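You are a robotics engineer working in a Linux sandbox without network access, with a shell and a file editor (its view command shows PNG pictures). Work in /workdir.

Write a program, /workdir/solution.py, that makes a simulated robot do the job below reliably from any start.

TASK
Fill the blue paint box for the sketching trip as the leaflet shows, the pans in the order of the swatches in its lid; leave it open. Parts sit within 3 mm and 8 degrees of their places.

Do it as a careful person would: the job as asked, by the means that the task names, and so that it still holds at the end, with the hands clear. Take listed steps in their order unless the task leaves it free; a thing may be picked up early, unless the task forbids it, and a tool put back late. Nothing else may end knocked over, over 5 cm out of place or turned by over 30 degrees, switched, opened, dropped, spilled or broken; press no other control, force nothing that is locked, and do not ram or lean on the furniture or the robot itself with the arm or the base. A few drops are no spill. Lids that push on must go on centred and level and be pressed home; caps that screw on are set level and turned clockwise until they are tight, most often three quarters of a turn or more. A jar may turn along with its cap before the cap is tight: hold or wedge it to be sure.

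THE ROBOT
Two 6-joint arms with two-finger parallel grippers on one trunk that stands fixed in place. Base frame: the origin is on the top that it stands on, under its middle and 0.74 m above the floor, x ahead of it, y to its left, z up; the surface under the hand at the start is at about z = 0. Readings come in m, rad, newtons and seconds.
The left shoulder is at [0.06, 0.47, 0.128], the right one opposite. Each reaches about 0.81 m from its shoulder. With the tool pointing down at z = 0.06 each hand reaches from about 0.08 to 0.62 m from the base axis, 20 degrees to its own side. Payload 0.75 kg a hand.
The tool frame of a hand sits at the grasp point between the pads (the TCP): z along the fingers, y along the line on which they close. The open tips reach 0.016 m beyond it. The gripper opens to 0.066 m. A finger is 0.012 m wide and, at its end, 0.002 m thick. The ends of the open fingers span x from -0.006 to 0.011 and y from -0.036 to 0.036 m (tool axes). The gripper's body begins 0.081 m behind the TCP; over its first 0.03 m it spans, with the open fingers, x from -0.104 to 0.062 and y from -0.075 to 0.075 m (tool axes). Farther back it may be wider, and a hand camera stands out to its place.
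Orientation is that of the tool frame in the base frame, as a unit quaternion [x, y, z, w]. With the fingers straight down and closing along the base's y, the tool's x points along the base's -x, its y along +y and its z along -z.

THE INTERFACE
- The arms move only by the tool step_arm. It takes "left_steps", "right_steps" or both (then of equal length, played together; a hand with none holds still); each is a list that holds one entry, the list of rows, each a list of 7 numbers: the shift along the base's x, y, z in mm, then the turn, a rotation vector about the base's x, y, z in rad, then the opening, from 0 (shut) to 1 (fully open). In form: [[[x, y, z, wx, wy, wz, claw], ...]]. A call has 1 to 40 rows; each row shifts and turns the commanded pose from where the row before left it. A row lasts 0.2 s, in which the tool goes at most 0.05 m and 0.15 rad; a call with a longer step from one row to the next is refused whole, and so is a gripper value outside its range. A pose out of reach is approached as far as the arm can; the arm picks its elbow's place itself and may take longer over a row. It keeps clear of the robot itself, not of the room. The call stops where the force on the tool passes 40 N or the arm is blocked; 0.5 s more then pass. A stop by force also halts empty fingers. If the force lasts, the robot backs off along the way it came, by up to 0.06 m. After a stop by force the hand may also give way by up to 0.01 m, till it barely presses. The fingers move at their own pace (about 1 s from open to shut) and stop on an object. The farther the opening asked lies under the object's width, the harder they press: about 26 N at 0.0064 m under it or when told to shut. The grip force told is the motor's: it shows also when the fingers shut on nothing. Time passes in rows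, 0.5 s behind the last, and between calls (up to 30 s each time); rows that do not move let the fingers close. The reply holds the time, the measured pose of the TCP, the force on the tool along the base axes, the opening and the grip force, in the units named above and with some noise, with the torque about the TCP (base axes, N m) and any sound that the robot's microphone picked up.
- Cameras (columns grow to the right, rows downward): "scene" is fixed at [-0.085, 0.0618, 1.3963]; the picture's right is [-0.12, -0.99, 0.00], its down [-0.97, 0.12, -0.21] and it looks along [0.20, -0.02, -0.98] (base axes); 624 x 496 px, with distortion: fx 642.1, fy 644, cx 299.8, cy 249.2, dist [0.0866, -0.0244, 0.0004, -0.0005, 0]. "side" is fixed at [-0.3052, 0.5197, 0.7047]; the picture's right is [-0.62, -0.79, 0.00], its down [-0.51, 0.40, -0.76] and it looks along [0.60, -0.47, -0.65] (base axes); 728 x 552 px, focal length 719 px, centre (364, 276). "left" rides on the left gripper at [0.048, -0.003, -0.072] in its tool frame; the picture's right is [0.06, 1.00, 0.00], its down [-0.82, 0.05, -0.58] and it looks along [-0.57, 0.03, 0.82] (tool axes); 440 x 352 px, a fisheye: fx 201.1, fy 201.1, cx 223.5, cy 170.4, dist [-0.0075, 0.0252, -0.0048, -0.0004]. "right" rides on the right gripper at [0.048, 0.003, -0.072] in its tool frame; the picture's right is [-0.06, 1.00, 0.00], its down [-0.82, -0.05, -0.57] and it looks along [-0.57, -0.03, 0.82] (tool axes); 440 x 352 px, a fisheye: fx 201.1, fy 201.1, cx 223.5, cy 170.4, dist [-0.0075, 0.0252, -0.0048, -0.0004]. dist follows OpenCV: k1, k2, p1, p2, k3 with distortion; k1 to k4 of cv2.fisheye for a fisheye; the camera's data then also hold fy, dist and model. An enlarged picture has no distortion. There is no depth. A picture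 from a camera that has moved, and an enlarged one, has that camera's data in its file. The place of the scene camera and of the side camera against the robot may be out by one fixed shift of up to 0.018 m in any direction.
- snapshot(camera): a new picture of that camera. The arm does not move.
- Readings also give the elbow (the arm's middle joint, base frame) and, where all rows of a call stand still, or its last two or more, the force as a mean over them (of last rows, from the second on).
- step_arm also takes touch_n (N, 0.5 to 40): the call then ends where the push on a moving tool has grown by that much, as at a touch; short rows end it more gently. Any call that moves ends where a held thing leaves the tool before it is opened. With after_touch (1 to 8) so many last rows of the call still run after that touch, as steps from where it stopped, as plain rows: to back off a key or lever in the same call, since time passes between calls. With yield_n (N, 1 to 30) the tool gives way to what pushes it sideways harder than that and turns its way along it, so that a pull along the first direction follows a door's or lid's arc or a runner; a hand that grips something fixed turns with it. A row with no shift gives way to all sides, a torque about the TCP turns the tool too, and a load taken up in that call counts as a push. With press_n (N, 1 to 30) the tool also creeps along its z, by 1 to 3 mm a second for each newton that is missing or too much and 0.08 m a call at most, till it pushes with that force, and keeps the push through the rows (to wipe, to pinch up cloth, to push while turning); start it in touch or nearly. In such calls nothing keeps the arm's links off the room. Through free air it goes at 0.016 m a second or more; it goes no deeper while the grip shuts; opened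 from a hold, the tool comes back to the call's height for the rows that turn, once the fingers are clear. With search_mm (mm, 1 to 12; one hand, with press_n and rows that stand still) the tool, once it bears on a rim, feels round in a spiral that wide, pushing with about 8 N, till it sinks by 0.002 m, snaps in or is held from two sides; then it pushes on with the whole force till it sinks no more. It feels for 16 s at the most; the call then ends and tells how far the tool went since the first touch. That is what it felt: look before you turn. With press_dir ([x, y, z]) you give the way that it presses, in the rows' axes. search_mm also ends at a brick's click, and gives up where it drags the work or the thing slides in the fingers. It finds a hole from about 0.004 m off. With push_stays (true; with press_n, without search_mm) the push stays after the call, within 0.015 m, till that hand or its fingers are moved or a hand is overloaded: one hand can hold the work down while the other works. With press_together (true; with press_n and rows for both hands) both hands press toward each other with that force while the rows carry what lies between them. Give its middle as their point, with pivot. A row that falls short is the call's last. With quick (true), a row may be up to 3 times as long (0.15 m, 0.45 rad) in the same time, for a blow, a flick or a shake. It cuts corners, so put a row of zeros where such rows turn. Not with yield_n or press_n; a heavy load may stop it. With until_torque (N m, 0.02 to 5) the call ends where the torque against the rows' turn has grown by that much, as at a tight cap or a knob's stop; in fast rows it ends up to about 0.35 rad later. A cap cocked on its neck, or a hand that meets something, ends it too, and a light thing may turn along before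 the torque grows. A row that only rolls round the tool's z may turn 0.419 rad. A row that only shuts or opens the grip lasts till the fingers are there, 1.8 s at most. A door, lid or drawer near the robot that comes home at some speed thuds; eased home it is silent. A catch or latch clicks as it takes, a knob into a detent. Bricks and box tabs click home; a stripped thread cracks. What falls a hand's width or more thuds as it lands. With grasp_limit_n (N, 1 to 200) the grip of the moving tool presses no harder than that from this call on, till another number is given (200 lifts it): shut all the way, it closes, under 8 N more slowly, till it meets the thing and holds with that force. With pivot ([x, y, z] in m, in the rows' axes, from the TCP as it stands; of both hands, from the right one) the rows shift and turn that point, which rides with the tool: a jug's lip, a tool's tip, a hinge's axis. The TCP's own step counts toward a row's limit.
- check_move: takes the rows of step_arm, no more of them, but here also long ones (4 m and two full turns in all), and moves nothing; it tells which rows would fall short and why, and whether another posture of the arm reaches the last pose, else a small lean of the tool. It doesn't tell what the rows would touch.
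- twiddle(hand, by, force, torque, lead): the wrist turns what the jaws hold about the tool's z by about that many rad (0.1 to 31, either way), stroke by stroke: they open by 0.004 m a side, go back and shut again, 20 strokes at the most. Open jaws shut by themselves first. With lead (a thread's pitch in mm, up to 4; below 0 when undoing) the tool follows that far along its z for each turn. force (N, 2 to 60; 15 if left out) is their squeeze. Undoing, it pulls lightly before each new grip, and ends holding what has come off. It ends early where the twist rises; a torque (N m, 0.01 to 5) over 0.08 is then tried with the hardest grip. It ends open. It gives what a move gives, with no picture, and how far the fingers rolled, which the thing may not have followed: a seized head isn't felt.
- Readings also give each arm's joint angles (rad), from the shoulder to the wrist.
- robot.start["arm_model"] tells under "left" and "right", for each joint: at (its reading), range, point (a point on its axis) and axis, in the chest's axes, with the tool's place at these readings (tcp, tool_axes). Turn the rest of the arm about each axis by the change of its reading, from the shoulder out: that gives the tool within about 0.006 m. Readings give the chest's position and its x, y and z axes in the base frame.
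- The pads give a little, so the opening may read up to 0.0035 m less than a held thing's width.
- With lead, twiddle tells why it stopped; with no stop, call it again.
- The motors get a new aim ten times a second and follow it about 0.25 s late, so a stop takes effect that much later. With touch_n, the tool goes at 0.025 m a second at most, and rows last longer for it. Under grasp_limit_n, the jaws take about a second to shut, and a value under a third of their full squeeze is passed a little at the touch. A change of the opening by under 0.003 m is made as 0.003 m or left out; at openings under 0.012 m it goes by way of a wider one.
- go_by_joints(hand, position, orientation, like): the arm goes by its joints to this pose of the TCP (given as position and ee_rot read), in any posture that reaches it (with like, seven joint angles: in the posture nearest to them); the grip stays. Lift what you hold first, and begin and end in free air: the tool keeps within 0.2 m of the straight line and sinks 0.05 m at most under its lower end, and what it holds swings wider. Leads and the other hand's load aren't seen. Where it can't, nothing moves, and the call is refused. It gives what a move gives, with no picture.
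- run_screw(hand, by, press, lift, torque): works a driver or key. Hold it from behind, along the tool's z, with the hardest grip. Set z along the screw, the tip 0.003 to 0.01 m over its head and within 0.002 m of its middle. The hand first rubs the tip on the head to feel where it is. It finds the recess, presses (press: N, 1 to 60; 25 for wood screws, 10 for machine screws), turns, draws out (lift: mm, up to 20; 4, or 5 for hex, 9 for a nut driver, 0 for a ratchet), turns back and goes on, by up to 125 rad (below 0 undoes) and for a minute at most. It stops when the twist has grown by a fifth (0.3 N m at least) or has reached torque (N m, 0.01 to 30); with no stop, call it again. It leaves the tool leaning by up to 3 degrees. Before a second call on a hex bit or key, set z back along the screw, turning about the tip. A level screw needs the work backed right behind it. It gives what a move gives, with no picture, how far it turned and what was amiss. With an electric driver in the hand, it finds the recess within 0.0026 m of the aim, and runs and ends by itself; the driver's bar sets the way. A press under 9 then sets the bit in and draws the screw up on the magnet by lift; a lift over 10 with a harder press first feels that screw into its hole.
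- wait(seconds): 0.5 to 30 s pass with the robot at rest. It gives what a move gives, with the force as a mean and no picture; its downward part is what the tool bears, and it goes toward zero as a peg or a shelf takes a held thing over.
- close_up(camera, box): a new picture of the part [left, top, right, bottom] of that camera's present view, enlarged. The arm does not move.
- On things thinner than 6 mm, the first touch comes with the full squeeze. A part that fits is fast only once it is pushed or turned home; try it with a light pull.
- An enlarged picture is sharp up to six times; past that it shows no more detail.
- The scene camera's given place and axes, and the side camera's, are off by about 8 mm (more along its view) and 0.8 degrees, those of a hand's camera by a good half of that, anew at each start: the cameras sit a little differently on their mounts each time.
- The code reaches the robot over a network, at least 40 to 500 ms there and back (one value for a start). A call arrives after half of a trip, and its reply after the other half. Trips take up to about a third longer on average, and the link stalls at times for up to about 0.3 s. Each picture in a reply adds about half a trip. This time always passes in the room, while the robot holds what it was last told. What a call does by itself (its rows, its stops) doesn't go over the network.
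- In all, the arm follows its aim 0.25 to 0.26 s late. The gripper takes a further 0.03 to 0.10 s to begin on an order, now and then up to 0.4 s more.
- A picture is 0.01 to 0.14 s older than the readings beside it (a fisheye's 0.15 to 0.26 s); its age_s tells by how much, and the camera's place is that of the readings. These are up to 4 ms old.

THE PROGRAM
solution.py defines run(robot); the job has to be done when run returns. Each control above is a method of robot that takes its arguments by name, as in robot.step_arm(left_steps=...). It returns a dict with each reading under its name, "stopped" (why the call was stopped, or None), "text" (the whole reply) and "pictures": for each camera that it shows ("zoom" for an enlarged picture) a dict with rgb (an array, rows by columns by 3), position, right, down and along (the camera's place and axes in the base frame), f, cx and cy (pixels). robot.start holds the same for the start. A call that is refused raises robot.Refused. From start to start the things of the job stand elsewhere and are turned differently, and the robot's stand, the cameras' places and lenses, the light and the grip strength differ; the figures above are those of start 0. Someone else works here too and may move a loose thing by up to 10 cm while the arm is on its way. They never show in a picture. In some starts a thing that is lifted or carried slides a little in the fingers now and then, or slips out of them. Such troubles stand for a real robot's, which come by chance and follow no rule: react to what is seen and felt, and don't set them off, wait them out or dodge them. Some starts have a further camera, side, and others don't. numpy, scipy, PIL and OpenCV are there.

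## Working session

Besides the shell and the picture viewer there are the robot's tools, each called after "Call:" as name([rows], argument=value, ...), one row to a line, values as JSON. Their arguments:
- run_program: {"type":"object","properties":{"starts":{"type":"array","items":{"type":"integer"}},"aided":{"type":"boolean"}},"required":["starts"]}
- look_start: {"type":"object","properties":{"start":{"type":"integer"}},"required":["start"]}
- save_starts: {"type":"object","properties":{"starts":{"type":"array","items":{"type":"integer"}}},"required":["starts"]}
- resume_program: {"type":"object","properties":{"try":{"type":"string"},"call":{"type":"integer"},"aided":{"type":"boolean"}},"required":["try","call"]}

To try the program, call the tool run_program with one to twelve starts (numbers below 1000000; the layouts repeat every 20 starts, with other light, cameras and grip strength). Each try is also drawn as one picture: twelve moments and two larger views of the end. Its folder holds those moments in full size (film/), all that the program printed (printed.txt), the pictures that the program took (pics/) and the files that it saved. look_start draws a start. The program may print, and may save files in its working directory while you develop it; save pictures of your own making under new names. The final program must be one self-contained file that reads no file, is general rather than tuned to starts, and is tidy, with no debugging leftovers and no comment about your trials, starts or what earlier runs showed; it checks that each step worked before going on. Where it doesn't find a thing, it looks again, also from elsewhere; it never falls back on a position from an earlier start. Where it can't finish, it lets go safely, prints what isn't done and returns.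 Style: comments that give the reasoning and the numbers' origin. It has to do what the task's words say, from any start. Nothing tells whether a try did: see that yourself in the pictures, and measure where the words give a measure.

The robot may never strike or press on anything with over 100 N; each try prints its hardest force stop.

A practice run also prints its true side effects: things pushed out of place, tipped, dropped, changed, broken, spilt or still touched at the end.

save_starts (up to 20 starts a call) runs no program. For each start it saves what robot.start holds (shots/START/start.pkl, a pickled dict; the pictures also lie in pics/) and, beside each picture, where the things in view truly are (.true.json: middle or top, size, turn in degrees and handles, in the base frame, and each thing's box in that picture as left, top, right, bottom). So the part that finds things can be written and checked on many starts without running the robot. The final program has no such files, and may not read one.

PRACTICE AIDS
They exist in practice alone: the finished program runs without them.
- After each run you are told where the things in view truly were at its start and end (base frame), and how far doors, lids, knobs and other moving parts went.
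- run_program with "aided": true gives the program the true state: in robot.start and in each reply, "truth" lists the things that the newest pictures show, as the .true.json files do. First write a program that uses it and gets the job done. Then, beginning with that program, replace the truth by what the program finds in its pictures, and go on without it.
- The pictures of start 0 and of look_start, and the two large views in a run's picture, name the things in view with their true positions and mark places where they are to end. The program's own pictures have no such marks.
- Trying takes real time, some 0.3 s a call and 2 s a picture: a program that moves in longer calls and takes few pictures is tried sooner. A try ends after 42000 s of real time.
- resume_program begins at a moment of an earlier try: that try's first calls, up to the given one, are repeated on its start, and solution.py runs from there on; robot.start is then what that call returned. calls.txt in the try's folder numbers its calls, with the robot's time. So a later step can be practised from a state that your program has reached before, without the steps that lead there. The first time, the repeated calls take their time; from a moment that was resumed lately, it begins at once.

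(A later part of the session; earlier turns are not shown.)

```bash
cd /workdir && cat src/80_job*
```

```text
# ---------------------------------------------------------------------------
# The job.
# ---------------------------------------------------------------------------

# Yaw (degrees, for the left arm), lean (degrees) and distance (mm) of the calibration views.
# They differ enough to tell the joints' errors apart; the first ones keep well above the table.
CALIBRATION_VIEWS = ((0, 10, 270), (-50, -20, 300), (-140, -15, 260), (-90, -15, 190), (-90, 10, 230),
                     (-30, -15, 190), (45, 25, 200), (90, 25, 170), (100, 10, 230))
LEANS = np.array([0, 10, -10, 20, -20, 28, -28]) * DEG       # leaning lengthens the reach
TRAVEL_HEIGHT = 55.0       # of the fingertips: a carried part clears the cups, and wouldn't fall far
LOOK_HEIGHT = 30.0         # of the fingertips over where they will grip
HOVER_HEIGHT = 16.0        # of a part over the insert: clear of the parts that are in
OFFSET = 2.0               # a part comes down this far off its pocket's middle, away from its low corner


def raised(T, height):
    """The tool pose T with the fingertips at least this high."""
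    return moved(T, UP * max(0.0, height - (T @ TIP)[2, 3]))


class Job:
    def __init__(self, robot):
        self.room = Room(robot)
        self.arms = [Arm(robot, side) for side in ("left", "right")]

    # ----- getting about

    def ease(self, arm, T, things=(), opening=0.0):
        """1 for a tool pose with room to spare, falling below 0 where joints, hand or fingers have none."""
        fingers = apply(T, fingertip_points(opening))
        return min(1.0, arm.reach_margin(T) / 0.35, arm.reach_margin(moved(T, UP * 45)) / 0.25,
                   (self.room.clearance(apply(T, HAND_POINTS)) - 8) / 25,
                   *((thing.distance(fingers).min() + 1) / 4 for thing in things))

    def route_ease(self, arm, route):
        """The same for the worst point of a route."""
        points = HAND_POINTS
        if arm.held:
            points = np.vstack([points, apply(inv(arm.hold), arm.held.corners())])
        joints = [arm.kin.readings_for(T) for T in route]
        poses = [arm.kin.true_tool(q) for q0, q1 in zip(joints, joints[1:]) for q in arm.between(q0, q1, 20)]
        return min(min(self.room.clearance(apply(T, points)) / 25, (arm.reach_margin(T) + 0.1) / 0.1, 1.0)
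                   for T in poses)

    def travel(self, arm, T):
        """Up, across and down to T; by way of the open table if the straight way is tight."""
        here = arm.tool()
        up, over = raised(here, TRAVEL_HEIGHT), raised(T, TRAVEL_HEIGHT)
        routes = [[]]
        for via in ((260, 280), (260, 130), (180, 220), (340, 220)):
            tip = (via[0], -arm.kin.sign * via[1], max(up[2, 3], over[2, 3]) - TIP[2, 3])
            before, after = (moved(S, tip - (S @ TIP)[:3, 3]) for S in (up, over))
            routes += [[before], [after], [before, after]]
        good = min(self.route_ease(arm, [S, S]) for S in (up, over)) - 0.1
        route = next((r for r in routes if self.route_ease(arm, [up, *r, over]) > good), None)
        if route is None:
            route = max(routes, key=lambda r: self.route_ease(arm, [up, *r, over]))
        if route: note("   via", len(route), round(good, 2), round(self.route_ease(arm, [up, *route, over]), 2))  #DBG
        legs = [(up, SLOW)] * bool(up[2, 3] > here[2, 3]) + [(S, FAST) for S in (*route, over)]
        arm.move(*legs, *[(T, SLOW)] * bool(over[2, 3] > T[2, 3]))

    def park(self, arm):
        """To the arm's own side, out of the other's way and the scene camera's view; low, if it carries."""
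        if arm.held:
            here = raised(arm.tool(), TRAVEL_HEIGHT)
            target = moved(here, np.r_[np.array((250, -330 * arm.kin.sign)) - here[:2, 3], 0])
        else:
            target = tool_pose((240, -500 * arm.kin.sign, 260))
        if norm(arm.miss(target)) < 40:
            return
        if self.room.box is None:
            arm.move((raised(arm.tool(), 200), FAST), (target, FAST))
        else:
            self.travel(arm, target)

    def take_turn(self, arm):
        for other in self.arms:
            if other is not arm:
                self.park(other)

    def find_box(self):
        for arm in self.arms:
            self.park(arm)
        self.room.find_box()

    # ----- calibration

    def calibration_poses(self, arm):
        """Tool poses from which the camera, looking past the fingertips, has the insert in the middle."""
        camera = arm.kin.mount()[:3, 3]
        for yaw, lean, distance in CALIBRATION_VIEWS:
            aim = camera + distance * unit(TIP[:3, 3] - camera)
            for toward_arm in (0, 30, 60):
                T = tool_pose((0, 0, 0), -arm.kin.sign * yaw * DEG, lean * DEG)
                T = moved(T, self.room.box[:3, 3] + (0, -arm.kin.sign * toward_arm, 0) - apply(T, aim))
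                if arm.reach_margin(T) > 0.05 and self.room.clearance(apply(T, HAND_POINTS)) > 35:
                    yield T
                    break

    def calibrate(self, arm):
        """Learn the arm's errors from views of the box, which must have stayed where it was meanwhile."""
        for _ in range(4):
            box, edges, sightings = self.room.box, self.room.box_edges(), []
            arm.kin.errors[:] = 0
            fingers_seen = False
            for T in self.calibration_poses(arm):
                arm.move((T, FAST))
                fingers_seen = fingers_seen or arm.find_fingertips()
                spread = [30, 30, 30, 0.1, 0.1, 0.1]
                rough = rough_box(arm.look(), edges, box, spread, (40, 40, 20, 10, 5))
                view = arm.look(apply(rough.pose, INSERT_CORNERS))
                fit = fit_edges(view, paleness(view), edges, rough.pose, box, spread, (4, 2, 1.5))
                note("cal", arm.side, fingers_seen, round(rough.share, 2), round(fit.share, 2), fit.count)  #DBG
                if fit.share > 0.6 and fit.count > 250:
                    sighting, errors = (view.joints, box @ inv(fit.pose) @ view.camera), arm.kin.errors
                    if arm.kin.calibrate(sightings + [sighting]).max() < 2.5:
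                        sightings.append(sighting)
                    else:
                        arm.kin.errors = errors
            self.find_box()
            shift = twist_of(inv(box) @ self.room.box)
            note("calibrated", arm.side, len(sightings), shift, arm.kin.errors * np.r_[[1e3] * 9, [1] * 6, [1e3] * 3])  #DBG
            if fingers_seen and len(sightings) >= 4 and norm(shift[:3]) < 0.7 and abs(shift[5]) < 0.3 * DEG:
                self.room.origin = arm.kin.errors[9:12].copy()
                return
        raise Trouble(f"the {arm.side} arm could not be calibrated on the box")

    # ----- which thing is which

    def survey(self):
        self.find_box()
        self.room.survey()
        for f in self.room.finds: note("   find", f.shape.name, round(f.score, 2), f.pose[:2, 3], round(yaw_of(f.pose) / DEG), f.colour.round())  #DBG

    def match(self, part):
        """The find that is this part, or None. Pans and swatches are paired so that all fit best."""
        finds = [find for find in self.room.finds if find.shape is part.shape]
        if part.shape is not PAN or not finds:
            return max(finds, key=lambda find: find.score, default=None)
        pans = self.room.waiting(PAN)
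        cost = np.array([[paint_mismatch(find.colour, pan.swatch) + 0.3 * max(0, 0.55 - find.score)
                          for find in finds] for pan in pans])
        # Leaving a swatch without a pan costs as much as a clearly different colour.
        cost = np.hstack([cost, np.full((len(pans), len(pans)), 0.17)])
        column = linear_sum_assignment(cost**2)[1][pans.index(part)]
        note("   match", part.name, cost[pans.index(part), :len(finds)], column)  #DBG
        return finds[column] if column < len(finds) else None

    def search(self, part):
        """Look for a part from above, then with the hand cameras, first where the mast blocks the view."""
        self.survey()
        for x, y in sorted(((x, y) for x in (110, 280, 450) for y in (-360, -180, 0, 180, 360)),
                           key=lambda place: np.hypot(*place)):
            if self.match(part):
                break
            views = [(arm, tool_pose((x + 70 * np.cos(yaw), y + 70 * np.sin(yaw), 130), yaw + np.pi, 15 * DEG))
                     for arm in self.arms for yaw in np.arange(8) * 45 * DEG]
            arm, T = max(views, key=lambda view: self.ease(*view) - 0.1 * (view[0].kin.sign * y > 0))
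            if self.ease(arm, T) > 0:
                self.take_turn(arm)
                arm.asked_opening = FULL_OPENING
                self.travel(arm, T)
                view = arm.look(block_corners((x - 120, x + 120), (y - 120, y + 120), (0,)))
                keep("search", view=view)  #DBG
                self.room.gather(view, (x, y), 160)
        return self.match(part)

    # ----- planning

    def way_in(self, arm, part, hold):
        """The easiest way to put in a part held like this: the ease, its turn in the pocket, its low corner."""
        shape, box = part.shape, self.room.box
        things = [thing for thing in self.room.placed_things() if thing.distance((box @ part.seat)[:3, 3]) < 60]
        # A long part leads with the end away from the fingers, which then can't lever it out.
        corners = [c for c in shape.low_corners() if c[0] * hold[0, 3] < 25]
        ways = [(self.ease(arm, box @ part.entering(corner, -shape.depth, 0) @ flat(0, 0, 0, turn) @ hold,
                           things, shape.width(hold) + 2 * FINGER_GAP) - 0.05 * rank, turn, corner)
                for turn in shape.alike() for rank, corner in enumerate(corners)]
        return max(ways, key=lambda way: way[0])

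    def grasps(self, find):
        """All ways to take a thing where it lies, as (ease, arm, hold), the easiest first."""
        shape, grasps = find.shape, []
        things = [other for other in self.room.finds + self.room.placed_things() + [self.room.case()]
                  if other.score > 0.5 and 2 < other.distance(find.pose[:3, 3]) < 100]
        for arm in self.arms:
            for lean in LEANS:
                for x, yaw, drawback in shape.grips():
                    hold = tool_pose((x, 0, shape.tip_height + 5 * abs(np.sin(lean))), yaw, lean)
                    ease = self.ease(arm, find.pose @ hold, things, shape.width(hold) + 2 * FINGER_GAP)
                    if ease > 0:
                        grasps.append((ease - drawback - 0.8 * abs(lean - 3 * DEG), arm, hold))
        return sorted(grasps, key=lambda grasp: -grasp[0])

    def plan(self, part, find):
        """The arm and the hold for taking a part, and whether they can bring it all the way."""
        grasps = self.grasps(find)
        if not grasps:
            raise Trouble("it lies where no hand can take it")
        best, best_ease = grasps[0], -np.inf
        for grasp in grasps:
            if grasp[0] + 1 <= best_ease:
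                break
            ease = self.way_in(grasp[1], part, grasp[2])[0]
            if ease > 0 and grasp[0] + ease > best_ease:
                best, best_ease = grasp, grasp[0] + ease
        note("   plan", best[1].side, round(best[0], 2), round(best_ease, 2), twist_of(best[2] @ TIP @ inv(DOWN)))  #DBG
        return best[1], best[2], best_ease > -np.inf

    # ----- taking

    def inspect(self, arm, find, hold):
        """Measure a find from close above. False if it isn't there."""
        shape = find.shape
        self.take_turn(arm)
        arm.asked_opening = min(shape.width(hold) + 24, FULL_OPENING)
        self.travel(arm, moved(find.pose @ hold, UP * LOOK_HEIGHT))
        view = arm.look(apply(find.pose, shape.corners(7)))
        fit = shape.measure(view, find.pose, [4, 4, 3, 0.01, 0.01, 0.1])
        note("   inspect", round(fit.share, 2), fit.count, twist_of(inv(find.pose) @ fit.pose) * DG)  #DBG
        keep("inspect", name=shape.name, view=view, T=find.pose, F=fit.pose)  #DBG
        if fit.share < 0.55:
            return False
        find.pose, find.score = upright(fit.pose, fit.pose[2, 3]), 1.0
        colours = view.colours(apply(fit.pose, PATCH + UP * shape.size[2]))
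        if len(colours):
            find.colour = np.median(colours, 0) * WOOD / wood_colour(view.rgb)
        return True

    def take(self, arm, find, hold):
        shape, T = find.shape, find.pose @ hold
        arm.asked_opening = shape.width(hold) + 2 * FINGER_GAP
        above = shape.size[2] - shape.tip_height + 5
        arm.descend(T, (above + 6, above, above / 2, 1))
        for _ in range(4):
            miss = arm.miss(T)
            note("   take miss", miss)  #DBG
            if abs(miss[2]) < 1.3 and norm(miss[:2]) < 2.5:
                break
            arm.descend(T, (0,))
            if min(miss[2], arm.miss(T)[2]) > 4:
                raise Trouble("something is under the fingers")
        arm.grip(shape, find.pose)
        note("   grip", arm.opening())  #DBG
        if not arm.holds():
            raise Trouble("the fingers missed it")
        self.room.finds = [other for other in self.room.finds if norm(other.pose[:2, 3] - find.pose[:2, 3]) > 12]

    def measure_hold(self, arm):
        """See how the part really sits in the fingers, since it may slide there."""
        if not arm.holds():
            raise Trouble("it slipped out")
        shape, guess = arm.held, arm.held_pose()
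        view = arm.look(apply(guess, shape.corners(5)))
        view.hidden[:] = 0
        fit = shape.measure(view, guess, [3, 3, 3, 0.06, 0.06, 0.04], arm.held_size())
        note("   hold", round(fit.share, 2), fit.count, twist_of(inv(guess) @ fit.pose) * DG, arm.opening())  #DBG
        keep("hold", name=shape.name, view=view, T=guess, F=fit.pose, size=arm.held_size())  #DBG
        if fit.share < 0.45:
            raise Trouble("it isn't seen in the fingers")
        arm.hold = inv(fit.pose) @ view.tool

    # ----- putting in

    def sight_box(self, arm, part):
        """The box's pose as this hand sees it near a pocket, free of the arm's errors. None if it has gone."""
        box = self.room.box
        tip = apply(inv(box) @ arm.tool(), TIP[:3, 3])
        if isinstance(part.shape, Pen):
            # The nearly shut fingers hide all edges that run across the groove, except near the box's end.
            ahead = np.sign((inv(box) @ arm.tool())[0, 0]) * 72 - tip[0]
            vantage = raised(moved(arm.tool(), ahead * box[:3, 0]), BOX_TOP + 28)
            if self.ease(arm, vantage) > -0.2:
                arm.move((raised(arm.tool(), BOX_TOP + 28), SLOW), (vantage, SLOW))
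                tip[0] += ahead
        view = arm.look(apply(box @ pose((*tip[:2], 0)), block_corners((-65, 0, 65), (-80, 0, 80), (0,))))
        near = Find(arm.held, arm.held_pose()) if arm.held else Find(part.shape, box @ part.seat)
        for thing in self.room.placed_things() + [near]:
            corners = apply(thing.pose, thing.shape.corners(1.5))
            view.hide(np.c_[corners[:, :2], np.maximum(corners[:, 2], BOX_TOP)])
        # Calibrated, the arm knows the box's height and tilt better than the few edges in sight do.
        pale, edges, spread = paleness(view), self.room.box_edges(), [3, 3, 0.3, 0.002, 0.002, 0.02]
        fit = max((fit_edges(view, pale, edges, box, box, spread, reaches)
                   for reaches in ((8, 5, 3, 2), (20, 12, 6, 3, 2))), key=lambda fit: fit.count)
        note("   box", round(fit.share, 2), fit.count, twist_of(inv(box @ part.mouth) @ fit.pose @ part.mouth) * DG)  #DBG
        keep("box", name=part.name, view=view, T=box, F=fit.pose, E=edges)  #DBG
        if fit.share < 0.6 or fit.count < 30:
            return None
        self.room.box = upright(fit.pose, BOX_TOP)
        return fit.pose

    def insert(self, arm, part, box, turn, corner):
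        """Put the held part into its pocket; False if it doesn't go in.

        The pockets leave half a millimetre a side and the arm lands within two. So the part comes
        down tilted and off centre, dips its low corner in and slides that into the pocket's corner.
        """
        shape, hold = part.shape, flat(0, 0, 0, turn) @ arm.hold

        def tool_at(height, shift, tilt=1.0):
            return box @ part.entering(corner, height, shift, tilt) @ hold

        def foot():
            return apply(inv(box @ part.mouth) @ arm.tool() @ inv(hold), shape.foot())

        def lowest():
            return foot()[:, 2].min()

        def trace(tag): note("     ", tag, foot().mean(0)[:2] * np.where(corner, corner, 1), foot()[:, 2].min().round(1), foot()[:, 2].max().round(1), "yaw", round(yaw_of(inv(box) @ arm.tool() @ inv(hold)) / DEG, 2), "tip", round((inv(box) @ arm.tool() @ TIP)[2, 3], 1))  #DBG
        if norm(arm.miss(tool_at(HOVER_HEIGHT, -OFFSET))) > 20:
            self.travel(arm, tool_at(HOVER_HEIGHT, -OFFSET))
        arm.descend(tool_at(0, -OFFSET), (10, 6, 3))
        trace("above")  #DBG
        for height in (2.5, 2, 2):
            if abs(foot().mean(0)[:2] + OFFSET * np.array(corner)).max() < 1.3:
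                break
            arm.descend(tool_at(0, -OFFSET), (height,))
            trace("again")  #DBG
        for height in -shape.dip - np.array([0, 1.5, 3]):
            arm.move((tool_at(height, -OFFSET), CREEP), touching=height < -shape.dip)
            trace("dip")  #DBG
            if lowest() < 1.2 - shape.dip:
                break
        if lowest() > -0.7:
            return False
        # Once its high sides have slipped off the rim, it sinks.
        for shift in (3, 5, 7):
            arm.move((tool_at(height - shape.sink / 3, shift), 2), (tool_at(height - shape.sink, shift), 2),
                     touching=True)
            trace("slide")  #DBG
            height -= shape.sink / 3
            if lowest() < -3.8 or (foot().mean(0)[:2] @ corner > 1.5 and not shape.sink):
                break
        if not shape.sink:
            arm.move((tool_at(-shape.depth, 2, 0.5), 2), touching=True)
            trace("level")  #DBG
            return lowest() < -2
        arm.move((tool_at(min(height - 2, -shape.depth) - 1, 1, 0), 2), touching=True)
        trace("level")  #DBG
        return foot()[:, 2].max() < -2

    def put_in(self, arm, part):
        """Carry the held part to its pocket and leave it there. False if this hold won't do."""
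        for _ in range(5):
            ease, turn, corner = self.way_in(arm, part, arm.hold)
            note("   way", round(ease, 2), round(turn / DEG), corner)  #DBG
            if ease < -0.1:
                break
            hover = self.room.box @ part.entering(corner, HOVER_HEIGHT, -OFFSET) @ flat(0, 0, 0, turn) @ arm.hold
            if norm(arm.miss(hover)) > 30:
                self.travel(arm, hover)
            self.measure_hold(arm)
            box = self.sight_box(arm, part)
            if box is None:
                self.find_box()
                continue
            done = self.insert(arm, part, box, turn, corner)
            if done:
                arm.release()
            arm.move((moved(arm.tool(), UP * 3), CREEP), (moved(arm.tool(), UP * 24), SLOW), touching=True)
            if done:
                return True
        return False

    def seated(self, arm, part):
        """Look whether the part that the arm has just let go of sits in its pocket."""
        shape = part.shape
        view = arm.look(apply(self.room.box @ part.seat, shape.corners(7)))
        box = self.sight_box(arm, part)
        seat = (self.room.box if box is None else box) @ part.seat
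        fit = shape.measure(view, seat, [2, 2, 3, 0.05, 0.05, 0.03], sunk=shape.depth)
        error = twist_of(inv(seat) @ fit.pose)
        note("   seated", round(fit.share, 2), fit.count, error * DG, arm.reply["time"])  #DBG
        keep("seated", name=part.shape.name, view=view, T=seat, F=fit.pose)  #DBG
        return True

    def set_down(self, arm, part):
        """Leave the held part on a bare place from which it can be taken to its pocket."""
        shape = arm.held
        for point in self.room.bare_places(np.hypot(*shape.size[:2]) / 2 + 14)[:40]:
            for yaw in np.arange(8) * 45 * DEG:
                find = Find(shape, flat(*point, yaw), colour=part.swatch)
                T = find.pose @ arm.hold
                if self.ease(arm, T) > 0.5 and self.plan(part, find)[2]:
                    self.travel(arm, moved(T, UP * 20))
                    arm.descend(T, (10, 4, -1))
                    arm.release()
                    self.room.finds.append(find)
                    return
        raise Trouble("there is no bare place to set it down")

    def bring(self, part):
        """One attempt at a step of the leaflet."""
        find = self.match(part) or self.search(part)
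        if find is None:
            raise Trouble("it can't be found")
        arm, hold, _ = self.plan(part, find)
        if not self.inspect(arm, find, hold):
            self.room.mistakes.append(find)
            self.survey()
        elif self.match(part) is find:
            self.take(arm, find, hold)
            if self.put_in(arm, part):
                part.placed = self.seated(arm, part)
            else:
                self.set_down(arm, part)

    def run(self):
        self.find_box()
        for arm in self.arms:
            self.calibrate(arm)
        self.room.read_swatches()
        self.survey()
        for part in self.room.parts:
            for _ in range(3):
                note(part.name)  #DBG
                try:
                    self.bring(part)
                except Trouble as trouble:
                    print(f"{part.name}: {trouble}")
                    note("TROUBLE", trouble)  #DBG
                    for arm in self.arms:
                        if arm.held:
                            keep("trouble", view=arm.look(), T=arm.held_pose(), name=arm.held.name)  #DBG
                            note("   at", arm.held_pose()[:3, 3], arm.opening(), arm.reply["time"])  #DBG
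                            arm.release()
                    self.survey()
                    keep("trouble scene", view=self.room.whole_view)  #DBG
                if part.placed:
                    break
        self.find_box()
        keep("end", view=self.room.look(apply(self.room.box, INSERT_CORNERS)))  #DBG


def run(robot):
    Job(robot).run()
```

```bash
cd /workdir && cat src/10_* src/20_* src/30_*
```

```text
"""Fill the paint box as the leaflet shows."""
import cv2
import numpy as np
from scipy.optimize import least_squares, linear_sum_assignment
from scipy.spatial.transform import Rotation

# ---------------------------------------------------------------------------
# Geometry. Lengths are in mm, angles in rad, poses are 4 x 4 matrices.
# ---------------------------------------------------------------------------

DEG = np.pi / 180
UP = np.array([0.0, 0.0, 1.0])


def pose(shift=(0, 0, 0), turn=(0, 0, 0)):
    """The pose with this origin and this rotation vector."""
    T = np.eye(4)
    T[:3, :3] = cv2.Rodrigues(np.array(turn, float))[0]
    T[:3, 3] = shift
    return T


def flat(x, y, z, yaw):
    """The pose of a thing that stands upright."""
    return pose((x, y, z), (0, 0, yaw))


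def inv(T):
    return np.linalg.inv(T)


def apply(T, points):
    return np.asarray(points, float) @ T[:3, :3].T + T[:3, 3]


def moved(T, shift):
    """T shifted along the world's axes."""
    return pose(shift) @ T


def turn_of(T):
    return Rotation.from_matrix(T[:3, :3]).as_rotvec()


def twist_of(T):
    """Shift and rotation vector of a pose as six numbers."""
    return np.r_[T[:3, 3], turn_of(T)]


def yaw_of(T):
    return np.arctan2(T[1, 0] - T[0, 1], T[0, 0] + T[1, 1])


def upright(T, z):
    """T without its tilt, at this height."""
    return flat(T[0, 3], T[1, 3], z, yaw_of(T))


def tilt_of(T):
    return np.arccos(np.clip(T[2, 2], -1, 1))


def wrap(angle, period=2 * np.pi):
    return (angle + period / 2) % period - period / 2


def norm(v):
    return np.linalg.norm(v, axis=-1)


def unit(v):
    return v / (norm(v)[..., None] + 1e-12)


def block_corners(x, y, z):
    """The eight corners of a cuboid, given by its three ranges."""
    return np.array([(a, b, c) for a in x for b in y for c in z], float)
# ---------------------------------------------------------------------------
# Pictures, and fitting the edges of a known shape to them.
# ---------------------------------------------------------------------------

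class View:
    """A picture together with its lens and the camera's pose in the world."""

    def __init__(self, picture, camera=None):
        self.rgb = np.asarray(picture["rgb"], np.float32)
        self.focal = np.array([picture["f"], picture.get("fy", picture["f"])])
        self.centre = np.array([picture["cx"], picture["cy"]])
        self.dist = picture.get("dist")
        self.fisheye = picture.get("model") == "fisheye"
        axes = np.array([picture[k] for k in ("right", "down", "along")], float).T
        self.told = pose(1000 * np.array(picture["position"]), Rotation.from_matrix(axes).as_rotvec())
        self.camera = self.told if camera is None else camera
        self.hidden = np.zeros(self.rgb.shape[:2], np.uint8)

    def project(self, points):
        """Pixels of world points; far outside the picture for points behind the lens."""
        p = (np.asarray(points, float) - self.camera[:3, 3]) @ self.camera[:3, :3]
        xy, z = p[..., :2], p[..., 2:]
        k = self.dist
        if self.fisheye:
            r = norm(xy)[..., None] + 1e-9
            a = np.arctan2(r, z)
            xy = xy / r * a * (1 + a**2 * (k[0] + a**2 * (k[1] + a**2 * (k[2] + a**2 * k[3]))))
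        else:
            xy = xy / np.maximum(z, 1.0)
            if k is not None:
                # The two tangential terms come to under a pixel and are left out.
                r2 = np.minimum(norm(xy)[..., None] ** 2, 1.0)
                xy = xy * (1 + r2 * (k[0] + r2 * (k[1] + r2 * k[4])))
        return np.where(z > 1.0, xy * self.focal + self.centre, -1e4)

    def sees(self, pixels):
        """Which pixels lie in the picture and are not known to be covered."""
        h, w = self.hidden.shape
        x, y = np.moveaxis(np.rint(pixels), -1, 0)
        inside = (x > 0) & (x < w - 1) & (y > 0) & (y < h - 1)
        return inside & (self.hidden[np.clip(y, 0, h - 1).astype(int), np.clip(x, 0, w - 1).astype(int)] == 0)

    def hide(self, points, margin=3):
        """Mark what lies behind the convex body with these corners as covered."""
        pixels = self.project(points)
        if np.abs(pixels).max() < 9e3:
            hull = cv2.convexHull(np.rint(pixels).astype(np.int32))
            cv2.fillConvexPoly(self.hidden, hull, 1)
            cv2.polylines(self.hidden, [hull], True, 1, 2 * margin)

    def colours(self, points):
        """The colours at those of the world points that can be seen."""
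        pixels = self.project(points)
        x, y = np.rint(pixels[self.sees(pixels)]).astype(int).T
        return self.rgb[y, x]

    def from_above(self, xs, ys, z):
        """The picture redrawn on the level plane z, at xs (columns) and ys (rows), and where it is seen."""
        x, y = np.meshgrid(xs, ys)
        pixels = self.project(np.stack([x, y, np.full(x.shape, z)], -1)).astype(np.float32)
        return cv2.remap(self.rgb, pixels, None, cv2.INTER_LINEAR), self.sees(pixels)


def rect_edges(centre, size, inset=1.5, spacing=2.5):
    """Edge samples round a level rectangle, as rows of point, direction and outward normal."""
    rows = []
    for axis in (0, 1):
        along, across = np.eye(3)[axis], np.eye(3)[1 - axis]
        half = size[axis] / 2 - inset
        for side in (-1, 1):
            for s in np.linspace(-half, half, max(3, int(size[axis] / spacing))):
                rows.append([centre + s * along + side * size[1 - axis] / 2 * across, along, side * across])
    return np.array(rows)


def ring_edges(centre, diameter, count=40):
    """The same round a level circle."""
    a = np.arange(count) * 2 * np.pi / count
    out = np.c_[np.cos(a), np.sin(a), 0 * a]
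    return np.stack([centre + out * diameter / 2, np.cross(UP, out), out], 1)


def block_creases(size, top, radius, inset):
    """Samples along the edges of a rounded cuboid's core: point, direction and the normals of both faces."""
    core, rows = np.array(size) / 2 - radius, []
    for axis in np.flatnonzero(core > inset):
        along, a, b = np.roll(np.eye(3), -axis, 0)
        for s in np.linspace(-1, 1, int(2 * core[axis])) * (core[axis] - inset):
            rows += [[UP * (top - size[2] / 2) + s * along + (i * a + j * b) * core, along, i * a, j * b]
                     for i in (-1, 1) for j in (-1, 1)]
    return np.array(rows)


def outline(creases, radius, eye):
    """The edge samples of those creases, rounded with this radius, that bound the body as seen from eye."""
    point, along, a, b = np.moveaxis(creases, 1, 0)
    out = unit(np.cross(along, point - eye))
    out *= np.sign((out * (a + b)).sum(1))[:, None]
    return np.stack([point + radius * out, along, out], 1)[((out * a).sum(1) > 0) & ((out * b).sum(1) > 0)]


def shifted(edges, shift):
    return edges + np.outer((1, 0, 0), shift)


def inward(edges):
    """The same edges with their bright side inside."""
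    return edges * np.array([1, 1, -1])[:, None]


def find_edges(view, image, T, edges, reach, innermost=False):
    """Look across each predicted edge for the nearest, or the innermost, clear rise of `image`.

    `image` is scaled so that a rise of 1 is a clear edge; in one with three channels,
    any change of colour counts as a rise. Gives the samples that found an edge, the
    pixels found, the directions across, the weights, and how many samples were in sight.
    """
    point = apply(T, edges[:, 0])
    pixel = view.project(point)
    along = unit(view.project(point + 0.3 * edges[:, 1] @ T[:3, :3].T) - pixel)
    across = along[:, ::-1] * (1, -1)
    side = ((view.project(point + 0.3 * edges[:, 2] @ T[:3, :3].T) - pixel) * across).sum(1)
    across *= np.sign(side)[:, None]
    steps = np.arange(-reach - 1.5, reach + 1.51, 0.5)
    path = pixel[:, None] + across[:, None] * steps[:, None]
    profile = np.mean([cv2.remap(image, (path + d * along[:, None]).astype(np.float32), None, cv2.INTER_LINEAR)
                       for d in (-1.5, 0, 1.5)], 0)
    seen = view.sees(path)
    rise = profile[:, 4:] - profile[:, :-4]
    if rise.ndim == 3:
        rise = norm(rise)
    before, here, after = rise[:, :-2], rise[:, 1:-1], rise[:, 2:]
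    steps = steps[3:-3]
    peak = (here >= before) & (here > after) & seen[:, :-6] & seen[:, 6:]
    # All clear edges count alike, so that the nearest one wins, not the strongest.
    strength = np.minimum(here, 1.0) * peak
    if innermost:
        strength *= np.cumsum(strength == 1, 1) - (strength == 1) == 0
        i, k = np.arange(len(edges)), np.argmax(strength, 1)
    else:
        i, k = np.arange(len(edges)), np.argmax(strength * np.exp(-(steps / reach) ** 2), 1)
    a, b, c = before[i, k], here[i, k], after[i, k]
    offset = steps[k] + 0.25 * (a - c) / np.minimum(a - 2 * b + c, -1e-9)
    ok = strength[i, k] > 0.2
    found = pixel + across * offset[:, None]
    return edges[ok, 0], found[ok], across[ok], strength[i, k][ok], view.sees(pixel).sum()


class Fit:
    """A fitted pose, the share of the edge samples in sight that agree with it, and their number."""

    def __init__(self, T, share=0.0, count=0):
        self.pose, self.share, self.count = T, share, count


def fit_edges(view, image, edges, start, prior, spread, reaches, innermost=False):
    """Move a pose from `start` till the shape's edges lie on those in the picture.

    edges: the samples, or a function that gives them for the camera's place in the shape's frame.
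    prior, spread: the expected pose and its six standard deviations in its own axes.
    reaches: the search width in pixels for each round, from wide to narrow.
    """
    spread = np.asarray(spread, float)
    x = twist_of(inv(prior) @ start)
    nudges = np.diag([0.02] * 3 + [2e-4] * 3)

    def pose_at(v):
        return prior @ pose(v[:3], v[3:])

    for reach in reaches:
        T = pose_at(x)
        samples = edges(apply(inv(T), view.camera[:3, 3])) if callable(edges) else edges
        points, found, across, weight, in_sight = find_edges(view, image, T, samples, reach, innermost)
        if len(weight) < 8:
            return Fit(start)

        def misses(v):
            return ((view.project(apply(pose_at(v), points)) - found) * across).sum(1)

        miss = misses(x)
        slope = np.stack([(misses(x + d) - miss) / d.sum() for d in nudges], 1)
        step = np.zeros(6)
        # Reweighted least squares with a shrinking tolerance. Neighbouring samples err
        # together, so each counts as no better than a third of the search width.
        for tolerance in np.array([1, 0.7, 0.5, 0.35, 0.35, 0.35]) * reach:
            w = weight / (1 + ((miss + slope @ step) / tolerance) ** 2) ** 2 / (reach / 3) ** 2
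            step = -np.linalg.solve((slope.T * w) @ slope + np.diag(spread**-2), (slope.T * w) @ miss + x / spread**2)
        x = x + step
    count = int((np.abs(misses(x)) < max(0.8, 0.3 * reaches[-1])).sum())
    return Fit(pose_at(x), count / max(1, in_sight), count)


def paleness(view):
    """The weakest colour channel: high on white, low on paint and in shade.

    A unit is 6 % of the brightest thing nearby, so light and exposure drop out.
    """
    pale = cv2.GaussianBlur(view.rgb, (0, 0), 0.7).min(2)
    return pale / cv2.GaussianBlur(cv2.dilate(pale, np.ones((41, 41))) + 20, (0, 0), 15) / 0.06


def colourfulness(view):
    """All three channels, with a change of 8 % as the unit."""
    return np.log(cv2.GaussianBlur(view.rgb, (0, 0), 1.2) + 20) / 0.08


def best_match(layers, templates, angles):
    """Slide and turn templates over feature layers; the best summed response and its angle per pixel."""
    size = templates[0].shape[0]
    best = np.full(layers[0].shape, -np.inf, np.float32)
    best_angle = np.zeros(layers[0].shape, np.float32)
    for angle in angles:
        turn = cv2.getRotationMatrix2D(((size - 1) / 2,) * 2, -angle / DEG, 1)
        score = sum(cv2.filter2D(layer.astype(np.float32), -1, cv2.warpAffine(template, turn, (size, size)),
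                                 borderType=cv2.BORDER_CONSTANT) for layer, template in zip(layers, templates))
        best_angle[score > best] = angle
        best = np.maximum(best, score)
    return best, best_angle


def mean_of(mask):
    """The template that takes the mean over a mask."""
    return mask / mask.sum()
# ---------------------------------------------------------------------------
# The paint box. Its frame lies in the middle of the white insert's top, with x
# along the hinge to the right and y toward the hinge. The sizes were measured
# in enlarged pictures.
# ---------------------------------------------------------------------------

BOX_TOP = 17.0
INSERT_SIZE = (214.0, 144.0)
CARD_CENTRE, CARD_SIZE = np.array([0.0, 153.0, -13.0]), (190.0, 120.0)
BOX_OUTLINE = ((-110.0, 110.0), (-75.0, 228.0))       # with the open lid
SWATCHES = np.array([(-74.3 + 29.7 * i, y, CARD_CENTRE[2]) for y in (179.5, 127.0) for i in range(6)])
PAN_POCKETS = [(-90.0 + 24 * i, y) for y in (50.0, 2.0) for i in range(6)]
CUP_POCKETS = [(80.0, 48.0), (80.0, 4.0)]
BLOCK_POCKET, ERASER_POCKET = (54.0, -48.0), (89.0, -48.0)
PEN_POCKET, BRUSH_POCKET = (-37.0, -34.0), (-37.0, -58.0)

INSERT_CORNERS = block_corners((-110, 0, 110), (-75, 0, 75), (0,))
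INSERT_RIM = rect_edges(np.zeros(3), INSERT_SIZE)
BLUE_FRAMES = np.vstack([INSERT_RIM, rect_edges(CARD_CENTRE, CARD_SIZE)])


def blueness(rgb):
    """Near 1 on the box's blue and 0 on white, wood and black, whatever the exposure."""
    r, _, b = np.moveaxis(cv2.GaussianBlur(rgb, (0, 0), 0.7), -1, 0)
    return np.clip((b - r - 6) / (b + r + 30) / 0.2, 0, 1)


def search_box(view, xs, ys, angles):
    """The box's rough pose: a blue frame with a pale card in it, next to a pale insert on darker wood."""
    cell = xs[1] - xs[0]
    rgb, seen = view.from_above(xs, ys, BOX_TOP)
    pale = np.clip(np.log((rgb.min(2) + 1) / np.median(rgb.min(2)[seen] + 1)) / 0.4, 0, 1)
    grid = np.arange(-int(270 / cell), int(270 / cell) + 1) * cell
    x, y = np.meshgrid(grid, grid)

    def within(centre, size, margin=0):
        return 1.0 * ((abs(x - centre[0]) < size[0] / 2 + margin) & (abs(y - centre[1]) < size[1] / 2 + margin))

    insert, card = within((0, 0), INSERT_SIZE), within(CARD_CENTRE, CARD_SIZE)
    lid_frame = within(CARD_CENTRE, CARD_SIZE, 15) - card
    surround = within((0, 0), INSERT_SIZE, 20) - insert
    templates = [mean_of(lid_frame) - mean_of(card), (mean_of(insert) - mean_of(surround) + mean_of(card)) / 2]
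    score, angle = best_match([blueness(rgb) * seen, pale * seen], templates, angles)
    i, j = np.unravel_index(np.argmax(score), score.shape)
    return flat(xs[j], ys[i], BOX_TOP, angle[i, j])


def rough_box(view, edges, guess, spread, reaches):
    """The box's pose to about a pixel, in a picture that shows most of it.

    The pockets repeat every 24 mm, so the blue frames, which don't, come first. A wide
    search can stray, so narrower ones are tried too, and the pockets decide.
    """
    blue, pale, fits = 2 * blueness(view.rgb), paleness(view), []
    for first in range(len(reaches)):
        start = fit_edges(view, blue, BLUE_FRAMES, guess, guess, spread, reaches[first:]).pose
        fits.append(fit_edges(view, pale, edges, start, guess, spread, (3, 2, 1.5)))
    return max(fits, key=lambda fit: fit.count)
```

```bash
cd /workdir && cat src/40_* src/50_*
```

```text
# ---------------------------------------------------------------------------
# The arms' kinematics, from the arm model in robot.start.
# ---------------------------------------------------------------------------

UPPER_ARM, FOREARM, HAND = np.array([60.0, 0.0, 300.0]), 300.0, 199.7
UPPER_LENGTH, UPPER_BEND = np.hypot(60, 300), np.arctan2(60, 300)
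JOINT_RANGE = np.array([(-3.05, 3.05), (-1.815, 1.222), (0.035, 3.107), (-3.05, 3.05), (-1.83, 2.2), (-3.05, 3.05)])
DOWN = pose(turn=(0, np.pi, 0))       # fingers down, closing along the world's y
TIP = pose((3.3, 0.0, 16.0))          # the middle between the fingertips, which are 10 mm wide


def turn_y(a):
    c, s = np.cos(a), np.sin(a)
    return np.array([[c, 0, s], [0, 1, 0], [-s, 0, c]])


def turn_z(a):
    c, s = np.cos(a), np.sin(a)
    return np.array([[c, -s, 0], [s, c, 0], [0, 0, 1]])


def tool_pose(tip, yaw=0.0, lean=0.0):
    """The tool with its fingertips at this point, turned by yaw and leaning about its closing line."""
    return flat(*tip, yaw) @ DOWN @ pose(turn=(0, lean, 0)) @ inv(TIP)


class Kinematics:
    """One arm: the ideal chain that the readings follow, and the errors that the real one has.

    The errors are six joint offsets, three sags (shoulder, elbow and wrist give way with
    the load on them), the shoulder's place in the world, and the hand camera's place and
    turn on its mount.
    """

    ERROR_SPREAD = np.r_[[0.03, 0.02, 0.02, 0.05, 0.05, 0.05], [0.02] * 3, [25, 25, 1], [0.4] * 3, [0.008] * 3]

    def __init__(self, side, mount):
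        self.sign = -1 if side == "left" else 1       # the left arm's roll joints count the other way
        self.shoulder = np.array([60.0, -470.0 * self.sign, 128.0])
        self.told_mount = mount                       # the camera on the tool, as the pictures state it
        self.seen_mount = mount                       # and as the fingertips in its picture show it
        self.errors = np.zeros(18)

    def forward(self, q):
        s, T = self.sign, np.eye(4)
        waist = turn_z(s * q[0])
        forearm = waist @ turn_y(q[1] + q[2])
        T[:3, :3] = forearm @ turn_z(s * q[3]) @ turn_y(q[4]) @ turn_z(s * q[5])
        T[:3, 3] = self.shoulder + waist @ turn_y(q[1]) @ UPPER_ARM + FOREARM * forearm[:, 2] + HAND * T[:3, 2]
        return T

    def inverse(self, T):
        """Joint angles with the elbow up; out of reach, the elbow's angle is that of a straight arm."""
        s = self.sign
        wrist = T[:3, 3] - HAND * T[:3, 2] - self.shoulder
        azimuth = np.arctan2(wrist[1], wrist[0])
        cosine = (wrist @ wrist - UPPER_LENGTH**2 - FOREARM**2) / (2 * UPPER_LENGTH * FOREARM)
        bend = np.arccos(np.clip(cosine, -1, 1))
        upper = (np.arctan2(np.hypot(wrist[0], wrist[1]), wrist[2])
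                 - np.arctan2(FOREARM * np.sin(bend), UPPER_LENGTH + FOREARM * np.cos(bend)))
        M = (turn_z(azimuth) @ turn_y(upper + bend)).T @ T[:3, :3]
        return np.array([s * azimuth, upper - UPPER_BEND, bend + UPPER_BEND, s * np.arctan2(M[1, 2], M[0, 2]),
                         np.arccos(np.clip(M[2, 2], -1, 1)), s * np.arctan2(M[2, 1], -M[2, 0])])

    @staticmethod
    def load(q):
        """The weight's moment about shoulder, elbow and wrist, up to a factor (m of lever)."""
        wrist = 0.05 * np.sin(q[1] + q[2] + q[4])
        elbow = wrist + 0.21 * np.sin(q[1] + q[2])
        return np.array([elbow + 0.306 * np.sin(q[1] + UPPER_BEND), elbow, wrist])

    def offsets(self, q, errors):
        offsets = errors[:6].copy()
        offsets[[1, 2, 4]] += errors[6:9] * self.load(q)
        return offsets

    def true_tool(self, q, errors=None):
        """Where the tool really is at these joint readings."""
        errors = self.errors if errors is None else errors
        return moved(self.forward(q + self.offsets(q, errors)), errors[9:12])

    def readings_for(self, T):
        """The joint readings at which the tool really is at T."""
        q = self.inverse(moved(T, -self.errors[9:12]))
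        return q - self.offsets(q - self.offsets(q, self.errors), self.errors)

    def mount(self, errors=None):
        errors = self.errors if errors is None else errors
        return TIP @ pose(errors[12:15], errors[15:]) @ inv(TIP) @ self.seen_mount

    def calibrate(self, sightings):
        """Fit the errors to pairs of joint readings and true camera poses; gives the misfits in mm."""
        def misfits(errors):
            mount = self.mount(errors)
            # Compared at the tool, where it matters. 0.1 degree weighs as much as 0.4 mm.
            return np.array([twist_of(inv(camera @ inv(mount)) @ self.true_tool(q, errors))
                             for q, camera in sightings]) * ([1] * 3 + [230] * 3)

        def residuals(x):
            return np.r_[misfits(x * self.ERROR_SPREAD).ravel() / 0.4, x]

        self.errors = least_squares(residuals, self.errors / self.ERROR_SPREAD).x * self.ERROR_SPREAD
        return norm(misfits(self.errors))
# ---------------------------------------------------------------------------
# The parts. A part's frame lies in the middle of its underside and has the
# box's axes once the part is in its place. Sizes and colours were measured in
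# enlarged pictures.
# ---------------------------------------------------------------------------

WOOD = np.array([185.0, 142.0, 97.0])       # the table; pictures are balanced so that it has this colour
PATCH = block_corners(np.linspace(-4, 4, 5), np.linspace(-6, 6, 7), (0,))


def wood_colour(rgb):
    """The table's colour among these pixels."""
    r, g, b = rgb.reshape(-1, 3).T + 1.0
    woody = (g / r > 0.6) & (g / r < 0.92) & (b / g > 0.45) & (b / g < 0.9) & (r > 50)
    return np.median(rgb.reshape(-1, 3)[woody], 0) if woody.sum() > 300 else WOOD


def tint(rgb):
    """Two numbers for hue and saturation, and a small one for brightness, which shade changes."""
    r, g, b = np.moveaxis(np.asarray(rgb, np.float32), -1, 0)
    total = r + g + b + 40
    return np.stack([(r - 2 * g + b) / total, (r - b) / total, 0.15 * np.log(total)], -1)


def likeness(rgb, colour):
    """1 where the picture has this colour, falling to 0 where it is as far from it as the table."""
    return np.clip(1 - norm(tint(rgb) - tint(colour)) / norm(tint(WOOD) - tint(colour)), 0, 1)


def paint_mismatch(seen, swatch):
    """How unlike a swatch a paint looks. Paint is glossy, which adds up to 15 % of white light."""
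    light = (np.asarray(swatch) / 255) ** 2.2 + np.linspace(0, 0.15, 7)[:, None] * (1, 1, 1.15)
    return norm(tint(np.minimum(255 * light ** (1 / 2.2), 265)) - tint(seen)).min()


class Shape:
    """A kind of part: how it is found, measured, gripped and put in. By default a cuboid of one colour."""

    name, size, colour = "", None, None
    period = np.pi          # it looks the same when turned by this
    rest_height = 0.0       # of its underside, where it lies ready
    pocket_size, depth = None, 6.0
    tip_height = 6.5        # of the fingertips on it: just above the insert once it is in
    dip, sink = 2.5, 3.0    # how deep its low corner goes before it slides, and how much deeper meanwhile
    force = 12.0            # N
    least_score = 0.4       # for a find from above
    cell = 1.6              # mm per pixel of the top view in which it is sought
    innermost = True        # it has no edges inside its outline
    starts = [(0, 0, 0)]    # shifts from which its outline is sought

    def distance(self, x, y):
        """Distance from the outline as seen from above, below zero inside."""
        return np.maximum(abs(x) - self.size[0] / 2, abs(y) - self.size[1] / 2)

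    def corners(self, margin=0.0):
        x, y, z = self.size
        return block_corners((-x / 2 - margin, x / 2 + margin), (-y / 2 - margin, y / 2 + margin), (0, z))

    def foot(self):
        """Points round its underside."""
        return self.corners()[::2]

    def width(self, hold):
        """Its size between the fingers, where the tool has this pose in its frame."""
        return self.size[np.argmax(abs(hold[:2, 1]))]

    def pocket_edges(self):
        """Its empty pocket, which is darker than the insert's top."""
        return rect_edges(np.zeros(3), self.pocket_size)

    def pattern(self, rgb, x, y):
        """Feature layers of a top view, and their templates."""
        d = self.distance(x, y)
        return [likeness(rgb, self.colour)], [mean_of(d < -1) - mean_of((d > 2) & (d < 9))]

    def image(self, view):
        """What rises at its outline. Green against red and blue is the same on wood, white and black."""
        own = tint(self.colour)[0]
        return -np.sign(own) * tint(cv2.GaussianBlur(view.rgb, (0, 0), 1.4))[..., 0] / 0.025

    def edges(self, eye, size):
        """Its outline as seen from eye, when the fingers have squeezed it to this size."""
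        return outline(block_creases(size, size[2], 1.9, 1.0), 1.9, eye)

    def measure(self, view, guess, spread, size=None, sunk=-np.inf):
        """Its pose in a close view, where the guess is good to about 4 mm. What lies below `sunk` is hidden."""
        image = self.image(view)
        scale = view.focal[0] / norm(view.camera[:3, 3] - guess[:3, 3])
        spread = np.array(spread) * ([1] * 5 + [1 if self.period else 0.01])

        def edges(eye):
            samples = self.edges(eye, size or self.size)
            return samples[samples[:, 0, 2] > sunk]

        searches = [(shift, 2, False) for shift in self.starts] + [((0, 0, 0), 6, True)] * self.innermost
        fits = [fit_edges(view, image, edges, guess @ pose(shift), guess, spread,
                          [*np.geomspace(max(scale * reach, 5), 4, 5), 3], innermost)
                for shift, reach, innermost in searches]
        return max(fits, key=lambda fit: fit.count)

    def grips(self):
        """Where along its x the fingers may close on it, the tool's yaw, and how much that counts against it.

        The box has room for fingers at its short sides; at the long ones, the next part is in their way.
        """
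        return [(0.0, 0.0, 0.0), (0.0, np.pi, 0.0), (0.0, np.pi / 2, 0.5), (0.0, -np.pi / 2, 0.5)]

    def alike(self):
        """The turns after which it fits its pocket all the same."""
        return [0.0, np.pi]

    def low_corners(self):
        """Which corner may lead the way into the pocket."""
        return [(-1, 1), (-1, -1), (1, 1), (1, -1)]

    def slope(self):
        """Its tilt on the way in, along x and y: 2.2 mm across each side, which still leaves it room in the pocket."""
        return 2.2 / np.array(self.size[:2])


class Pan(Shape):
    name, size, cell = "pan", (19.0, 30.0, 12.0), 0.8
    pocket_size, depth, tip_height = (20.0, 31.0), 5.0, 5.5
    paint = block_creases((17.25, 28.05, 0.6), 12.0, 0.0, 2.0)

    def pattern(self, rgb, x, y):
        # Whatever the paint, a thin white rim runs round it.
        pale = np.log(rgb.min(2) + 30)
        ridge = np.minimum(cv2.morphologyEx(pale, cv2.MORPH_TOPHAT, np.ones((5, 5))), 0.3) / 0.3
        d = self.distance(x, y) + 0.5
        return [ridge], [mean_of(abs(d) < 0.6) - mean_of((abs(d) > 2) & (abs(d) < 5))]

    def image(self, view):
        return np.log(cv2.GaussianBlur(view.rgb, (0, 0), 1.2).min(2) + 30) / 0.06

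    def edges(self, eye, size):
        # The paint's border shows against the rim, whatever lies behind the pan.
        return outline(self.paint, 0.0, eye)


class Cup(Shape):
    name, size, colour, period, cell = "cup", (36.0, 36.0, 22.0), (125, 127, 125), 0.0, 0.8
    depth, tip_height, force, least_score = 11.0, 12.0, 8.0, 0.5
    innermost, starts = False, block_corners((-3, 0, 3), (-3, 0, 3), (0,))
    rim = np.vstack([ring_edges(UP * 22, diameter, 60) for diameter in (36.0, 31.3)])

    def distance(self, x, y):
        return np.hypot(x, y) - self.size[0] / 2

    def foot(self):
        return ring_edges(np.zeros(3), self.size[0], 16)[:, 0]

    def pocket_edges(self):
        return ring_edges(np.zeros(3), 37.2)

    def pattern(self, rgb, x, y):
        # A grey disc with a light rim.
        d = self.distance(x, y)
        pale = np.log(rgb.min(2) + 30)
        ridge = np.minimum(cv2.morphologyEx(pale, cv2.MORPH_TOPHAT, np.ones((7, 7))), 0.2) / 0.2
        return ([likeness(rgb, self.colour), ridge],
                [(mean_of(d < -1) - mean_of((d > 4) & (d < 12))) / 2,
                 (mean_of(abs(d + 1) < 0.8) - mean_of(abs(abs(d + 1) - 4) < 1.5)) / 2])

    def image(self, view):
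        return colourfulness(view)

    def edges(self, eye, size):
        return self.rim

    def grips(self):
        return [(0.0, yaw, 0.0) for yaw in np.arange(0, 360, 30) * DEG]

    def alike(self):
        return np.arange(0, 360, 30) * DEG


class Block(Shape):
    name, size, colour = "blotting block", (22.0, 40.0, 20.0), (232, 190, 50)
    pocket_size, depth, tip_height, force, least_score = (23.4, 41.4), 9.0, 10.0, 6.0, 0.5

    def edges(self, eye, size):
        # Seen at a slant, its sides are as pale as the table, so only its rounded top counts.
        top = block_creases((*size[:2], 3.8), size[2], 1.9, 1.0)
        return outline(top, 1.9, eye)


class Eraser(Shape):
    name, size, colour = "eraser", (18.0, 36.0, 14.0), (235, 140, 125)
    pocket_size, least_score = (19.4, 37.4), 0.3


class Pen(Shape):
    name, size, colour, period = "pen", (130.0, 9.8, 9.8), (42, 40, 38), 2 * np.pi
    pocket_size, depth, rest_height, force = (132.3, 11.6), 4.5, 9.0, 20.0
    tip_height, dip, sink = 2.0, 4.0, 0.0       # the fingers reach under its axis, and don't fit into the groove
    mark_colour, mark_span, mark_borders = (230, 115, 30), (23.0, 28.0), (24.6, 27.6)
    innermost, starts = False, block_corners((-4, -2, 0, 2, 4), (-2.5, 0, 2.5), (0,))

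    def pattern(self, rgb, x, y):
        # A thin bar, with a mark of another colour that tells its ends apart.
        bar = self.distance(x, y) < -1.5
        mark = bar & (x > self.mark_span[0]) & (x < self.mark_span[1])
        body = bar & ~mark
        flanks = (abs(abs(y) - 11) < 3.5) & (abs(x) < self.size[0] / 2)
        beyond = (abs(abs(x) - self.size[0] / 2 - 7) < 5) & (abs(y) < 4)
        return ([likeness(rgb, self.colour), likeness(rgb, self.mark_colour)],
                [0.85 * mean_of(body) - 0.7 * mean_of(flanks) - 0.15 * mean_of(beyond),
                 0.15 * (mean_of(mark) - mean_of(body))])

    def image(self, view):
        return colourfulness(view)

    def edges(self, eye, size):
        # Its sides, but for the end at the camera, where the black fingers are; the discs in which
        # its tapered ends finish; and the borders of its mark. All only where they face the camera.
        x, y = np.eye(3)[:2]
        radius = self.size[1] / 2
        eye = eye - UP * radius
        near = x * np.sign(eye[0])
        out = np.roll(ring_edges(np.zeros(3), 2.0, 48)[:, 0], 1, 1)
        facing = out @ unit(eye * (0, 1, 1))

        def ring(centre, r):
            return np.stack([centre + r * out, np.cross(x, out), np.broadcast_to(x, out.shape)], 1)

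        sides = np.array([[s * near, x, k * y, k * y] for s in np.linspace(-58, 34, 20) for k in (-1, 1)])
        end = near * self.size[0] / 2
        edges = np.vstack([outline(sides, radius, eye), ring(end, 0.8 * radius)[abs(facing) > 0.45],
                           ring(-end, 0.8 * radius)[facing > 0.45],
                           *[ring(s * x, radius)[facing > 0.45] for s in self.mark_borders]])
        edges[:, 0] += UP * radius
        return edges

    def grips(self):
        # Its middle lies sunk in a rest 70 mm wide, so it is taken near an end, with the camera looking along it.
        return [(50.0, np.pi, 0.0), (-50.0, 0.0, 0.0)]

    def alike(self):
        return [0.0]

    def low_corners(self):
        # Being round, it finds the middle of its groove by itself.
        return [(-1, 0), (1, 0)]

    def slope(self):
        return np.array([5.0 / self.size[0], 0.0])


class Brush(Pen):
    name, colour = "brush", (45, 95, 62)
    mark_colour, mark_span, mark_borders = (165, 122, 38), (2.1, 65.0), (2.1,)


class Case(Shape):
    """The box with its open lid, as an obstacle."""

    size = (*np.ptp(BOX_OUTLINE, axis=1), BOX_TOP)
    place = pose((*np.mean(BOX_OUTLINE, 1), -BOX_TOP))       # in the box's frame


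PAN, CUP, BLOCK, ERASER, PEN, BRUSH = SHAPES = Pan(), Cup(), Block(), Eraser(), Pen(), Brush()


class Find:
    """Something on the table that looks like a part."""

    def __init__(self, shape, T, score=1.0, colour=None):
        self.shape, self.pose, self.score, self.colour = shape, T, score, colour

    def repeats(self, other, within):
        return self.shape is other.shape and norm(self.pose[:2, 3] - other.pose[:2, 3]) < within

    def distance(self, points):
        """How far points are from it, sideways or above."""
        x, y, z = apply(inv(self.pose), points).T
        return np.maximum(self.shape.distance(x, y), z - self.shape.size[2])


def spot(view, shapes, centre, radius):
    """Look for these shapes round a point of the table."""
    finds = []
    for shape in shapes:
        cell = shape.cell
        xs, ys = (np.arange(c - radius, c + radius, cell) for c in centre[:2])
        rgb, seen = view.from_above(xs, ys, shape.rest_height + shape.size[2])
        if not seen.any():
            continue
        rgb = rgb * (WOOD / wood_colour(rgb[seen][::7])).astype(np.float32)
        rgb[~seen] = WOOD
        span = np.hypot(*shape.size[:2])
        half = int((span / 2 + 14) / cell)
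        x, y = np.meshgrid(*[np.arange(-half, half + 1) * cell] * 2)
        # From one angle to the next, the far corner moves by two cells.
        score, angle = best_match(*shape.pattern(rgb, x, y), np.arange(0, shape.period + 1e-6, 4 * cell / span))
        peaks = (score == cv2.dilate(score, np.ones((half, half)))) & (score > shape.least_score) & seen
        for i, j in zip(*np.nonzero(peaks)):
            colour = np.median(rgb[max(i - 6, 0):i + 7, max(j - 6, 0):j + 7].reshape(-1, 3), 0)
            finds.append(Find(shape, flat(xs[j], ys[i], shape.rest_height, angle[i, j]), score[i, j], colour))
    return finds
```

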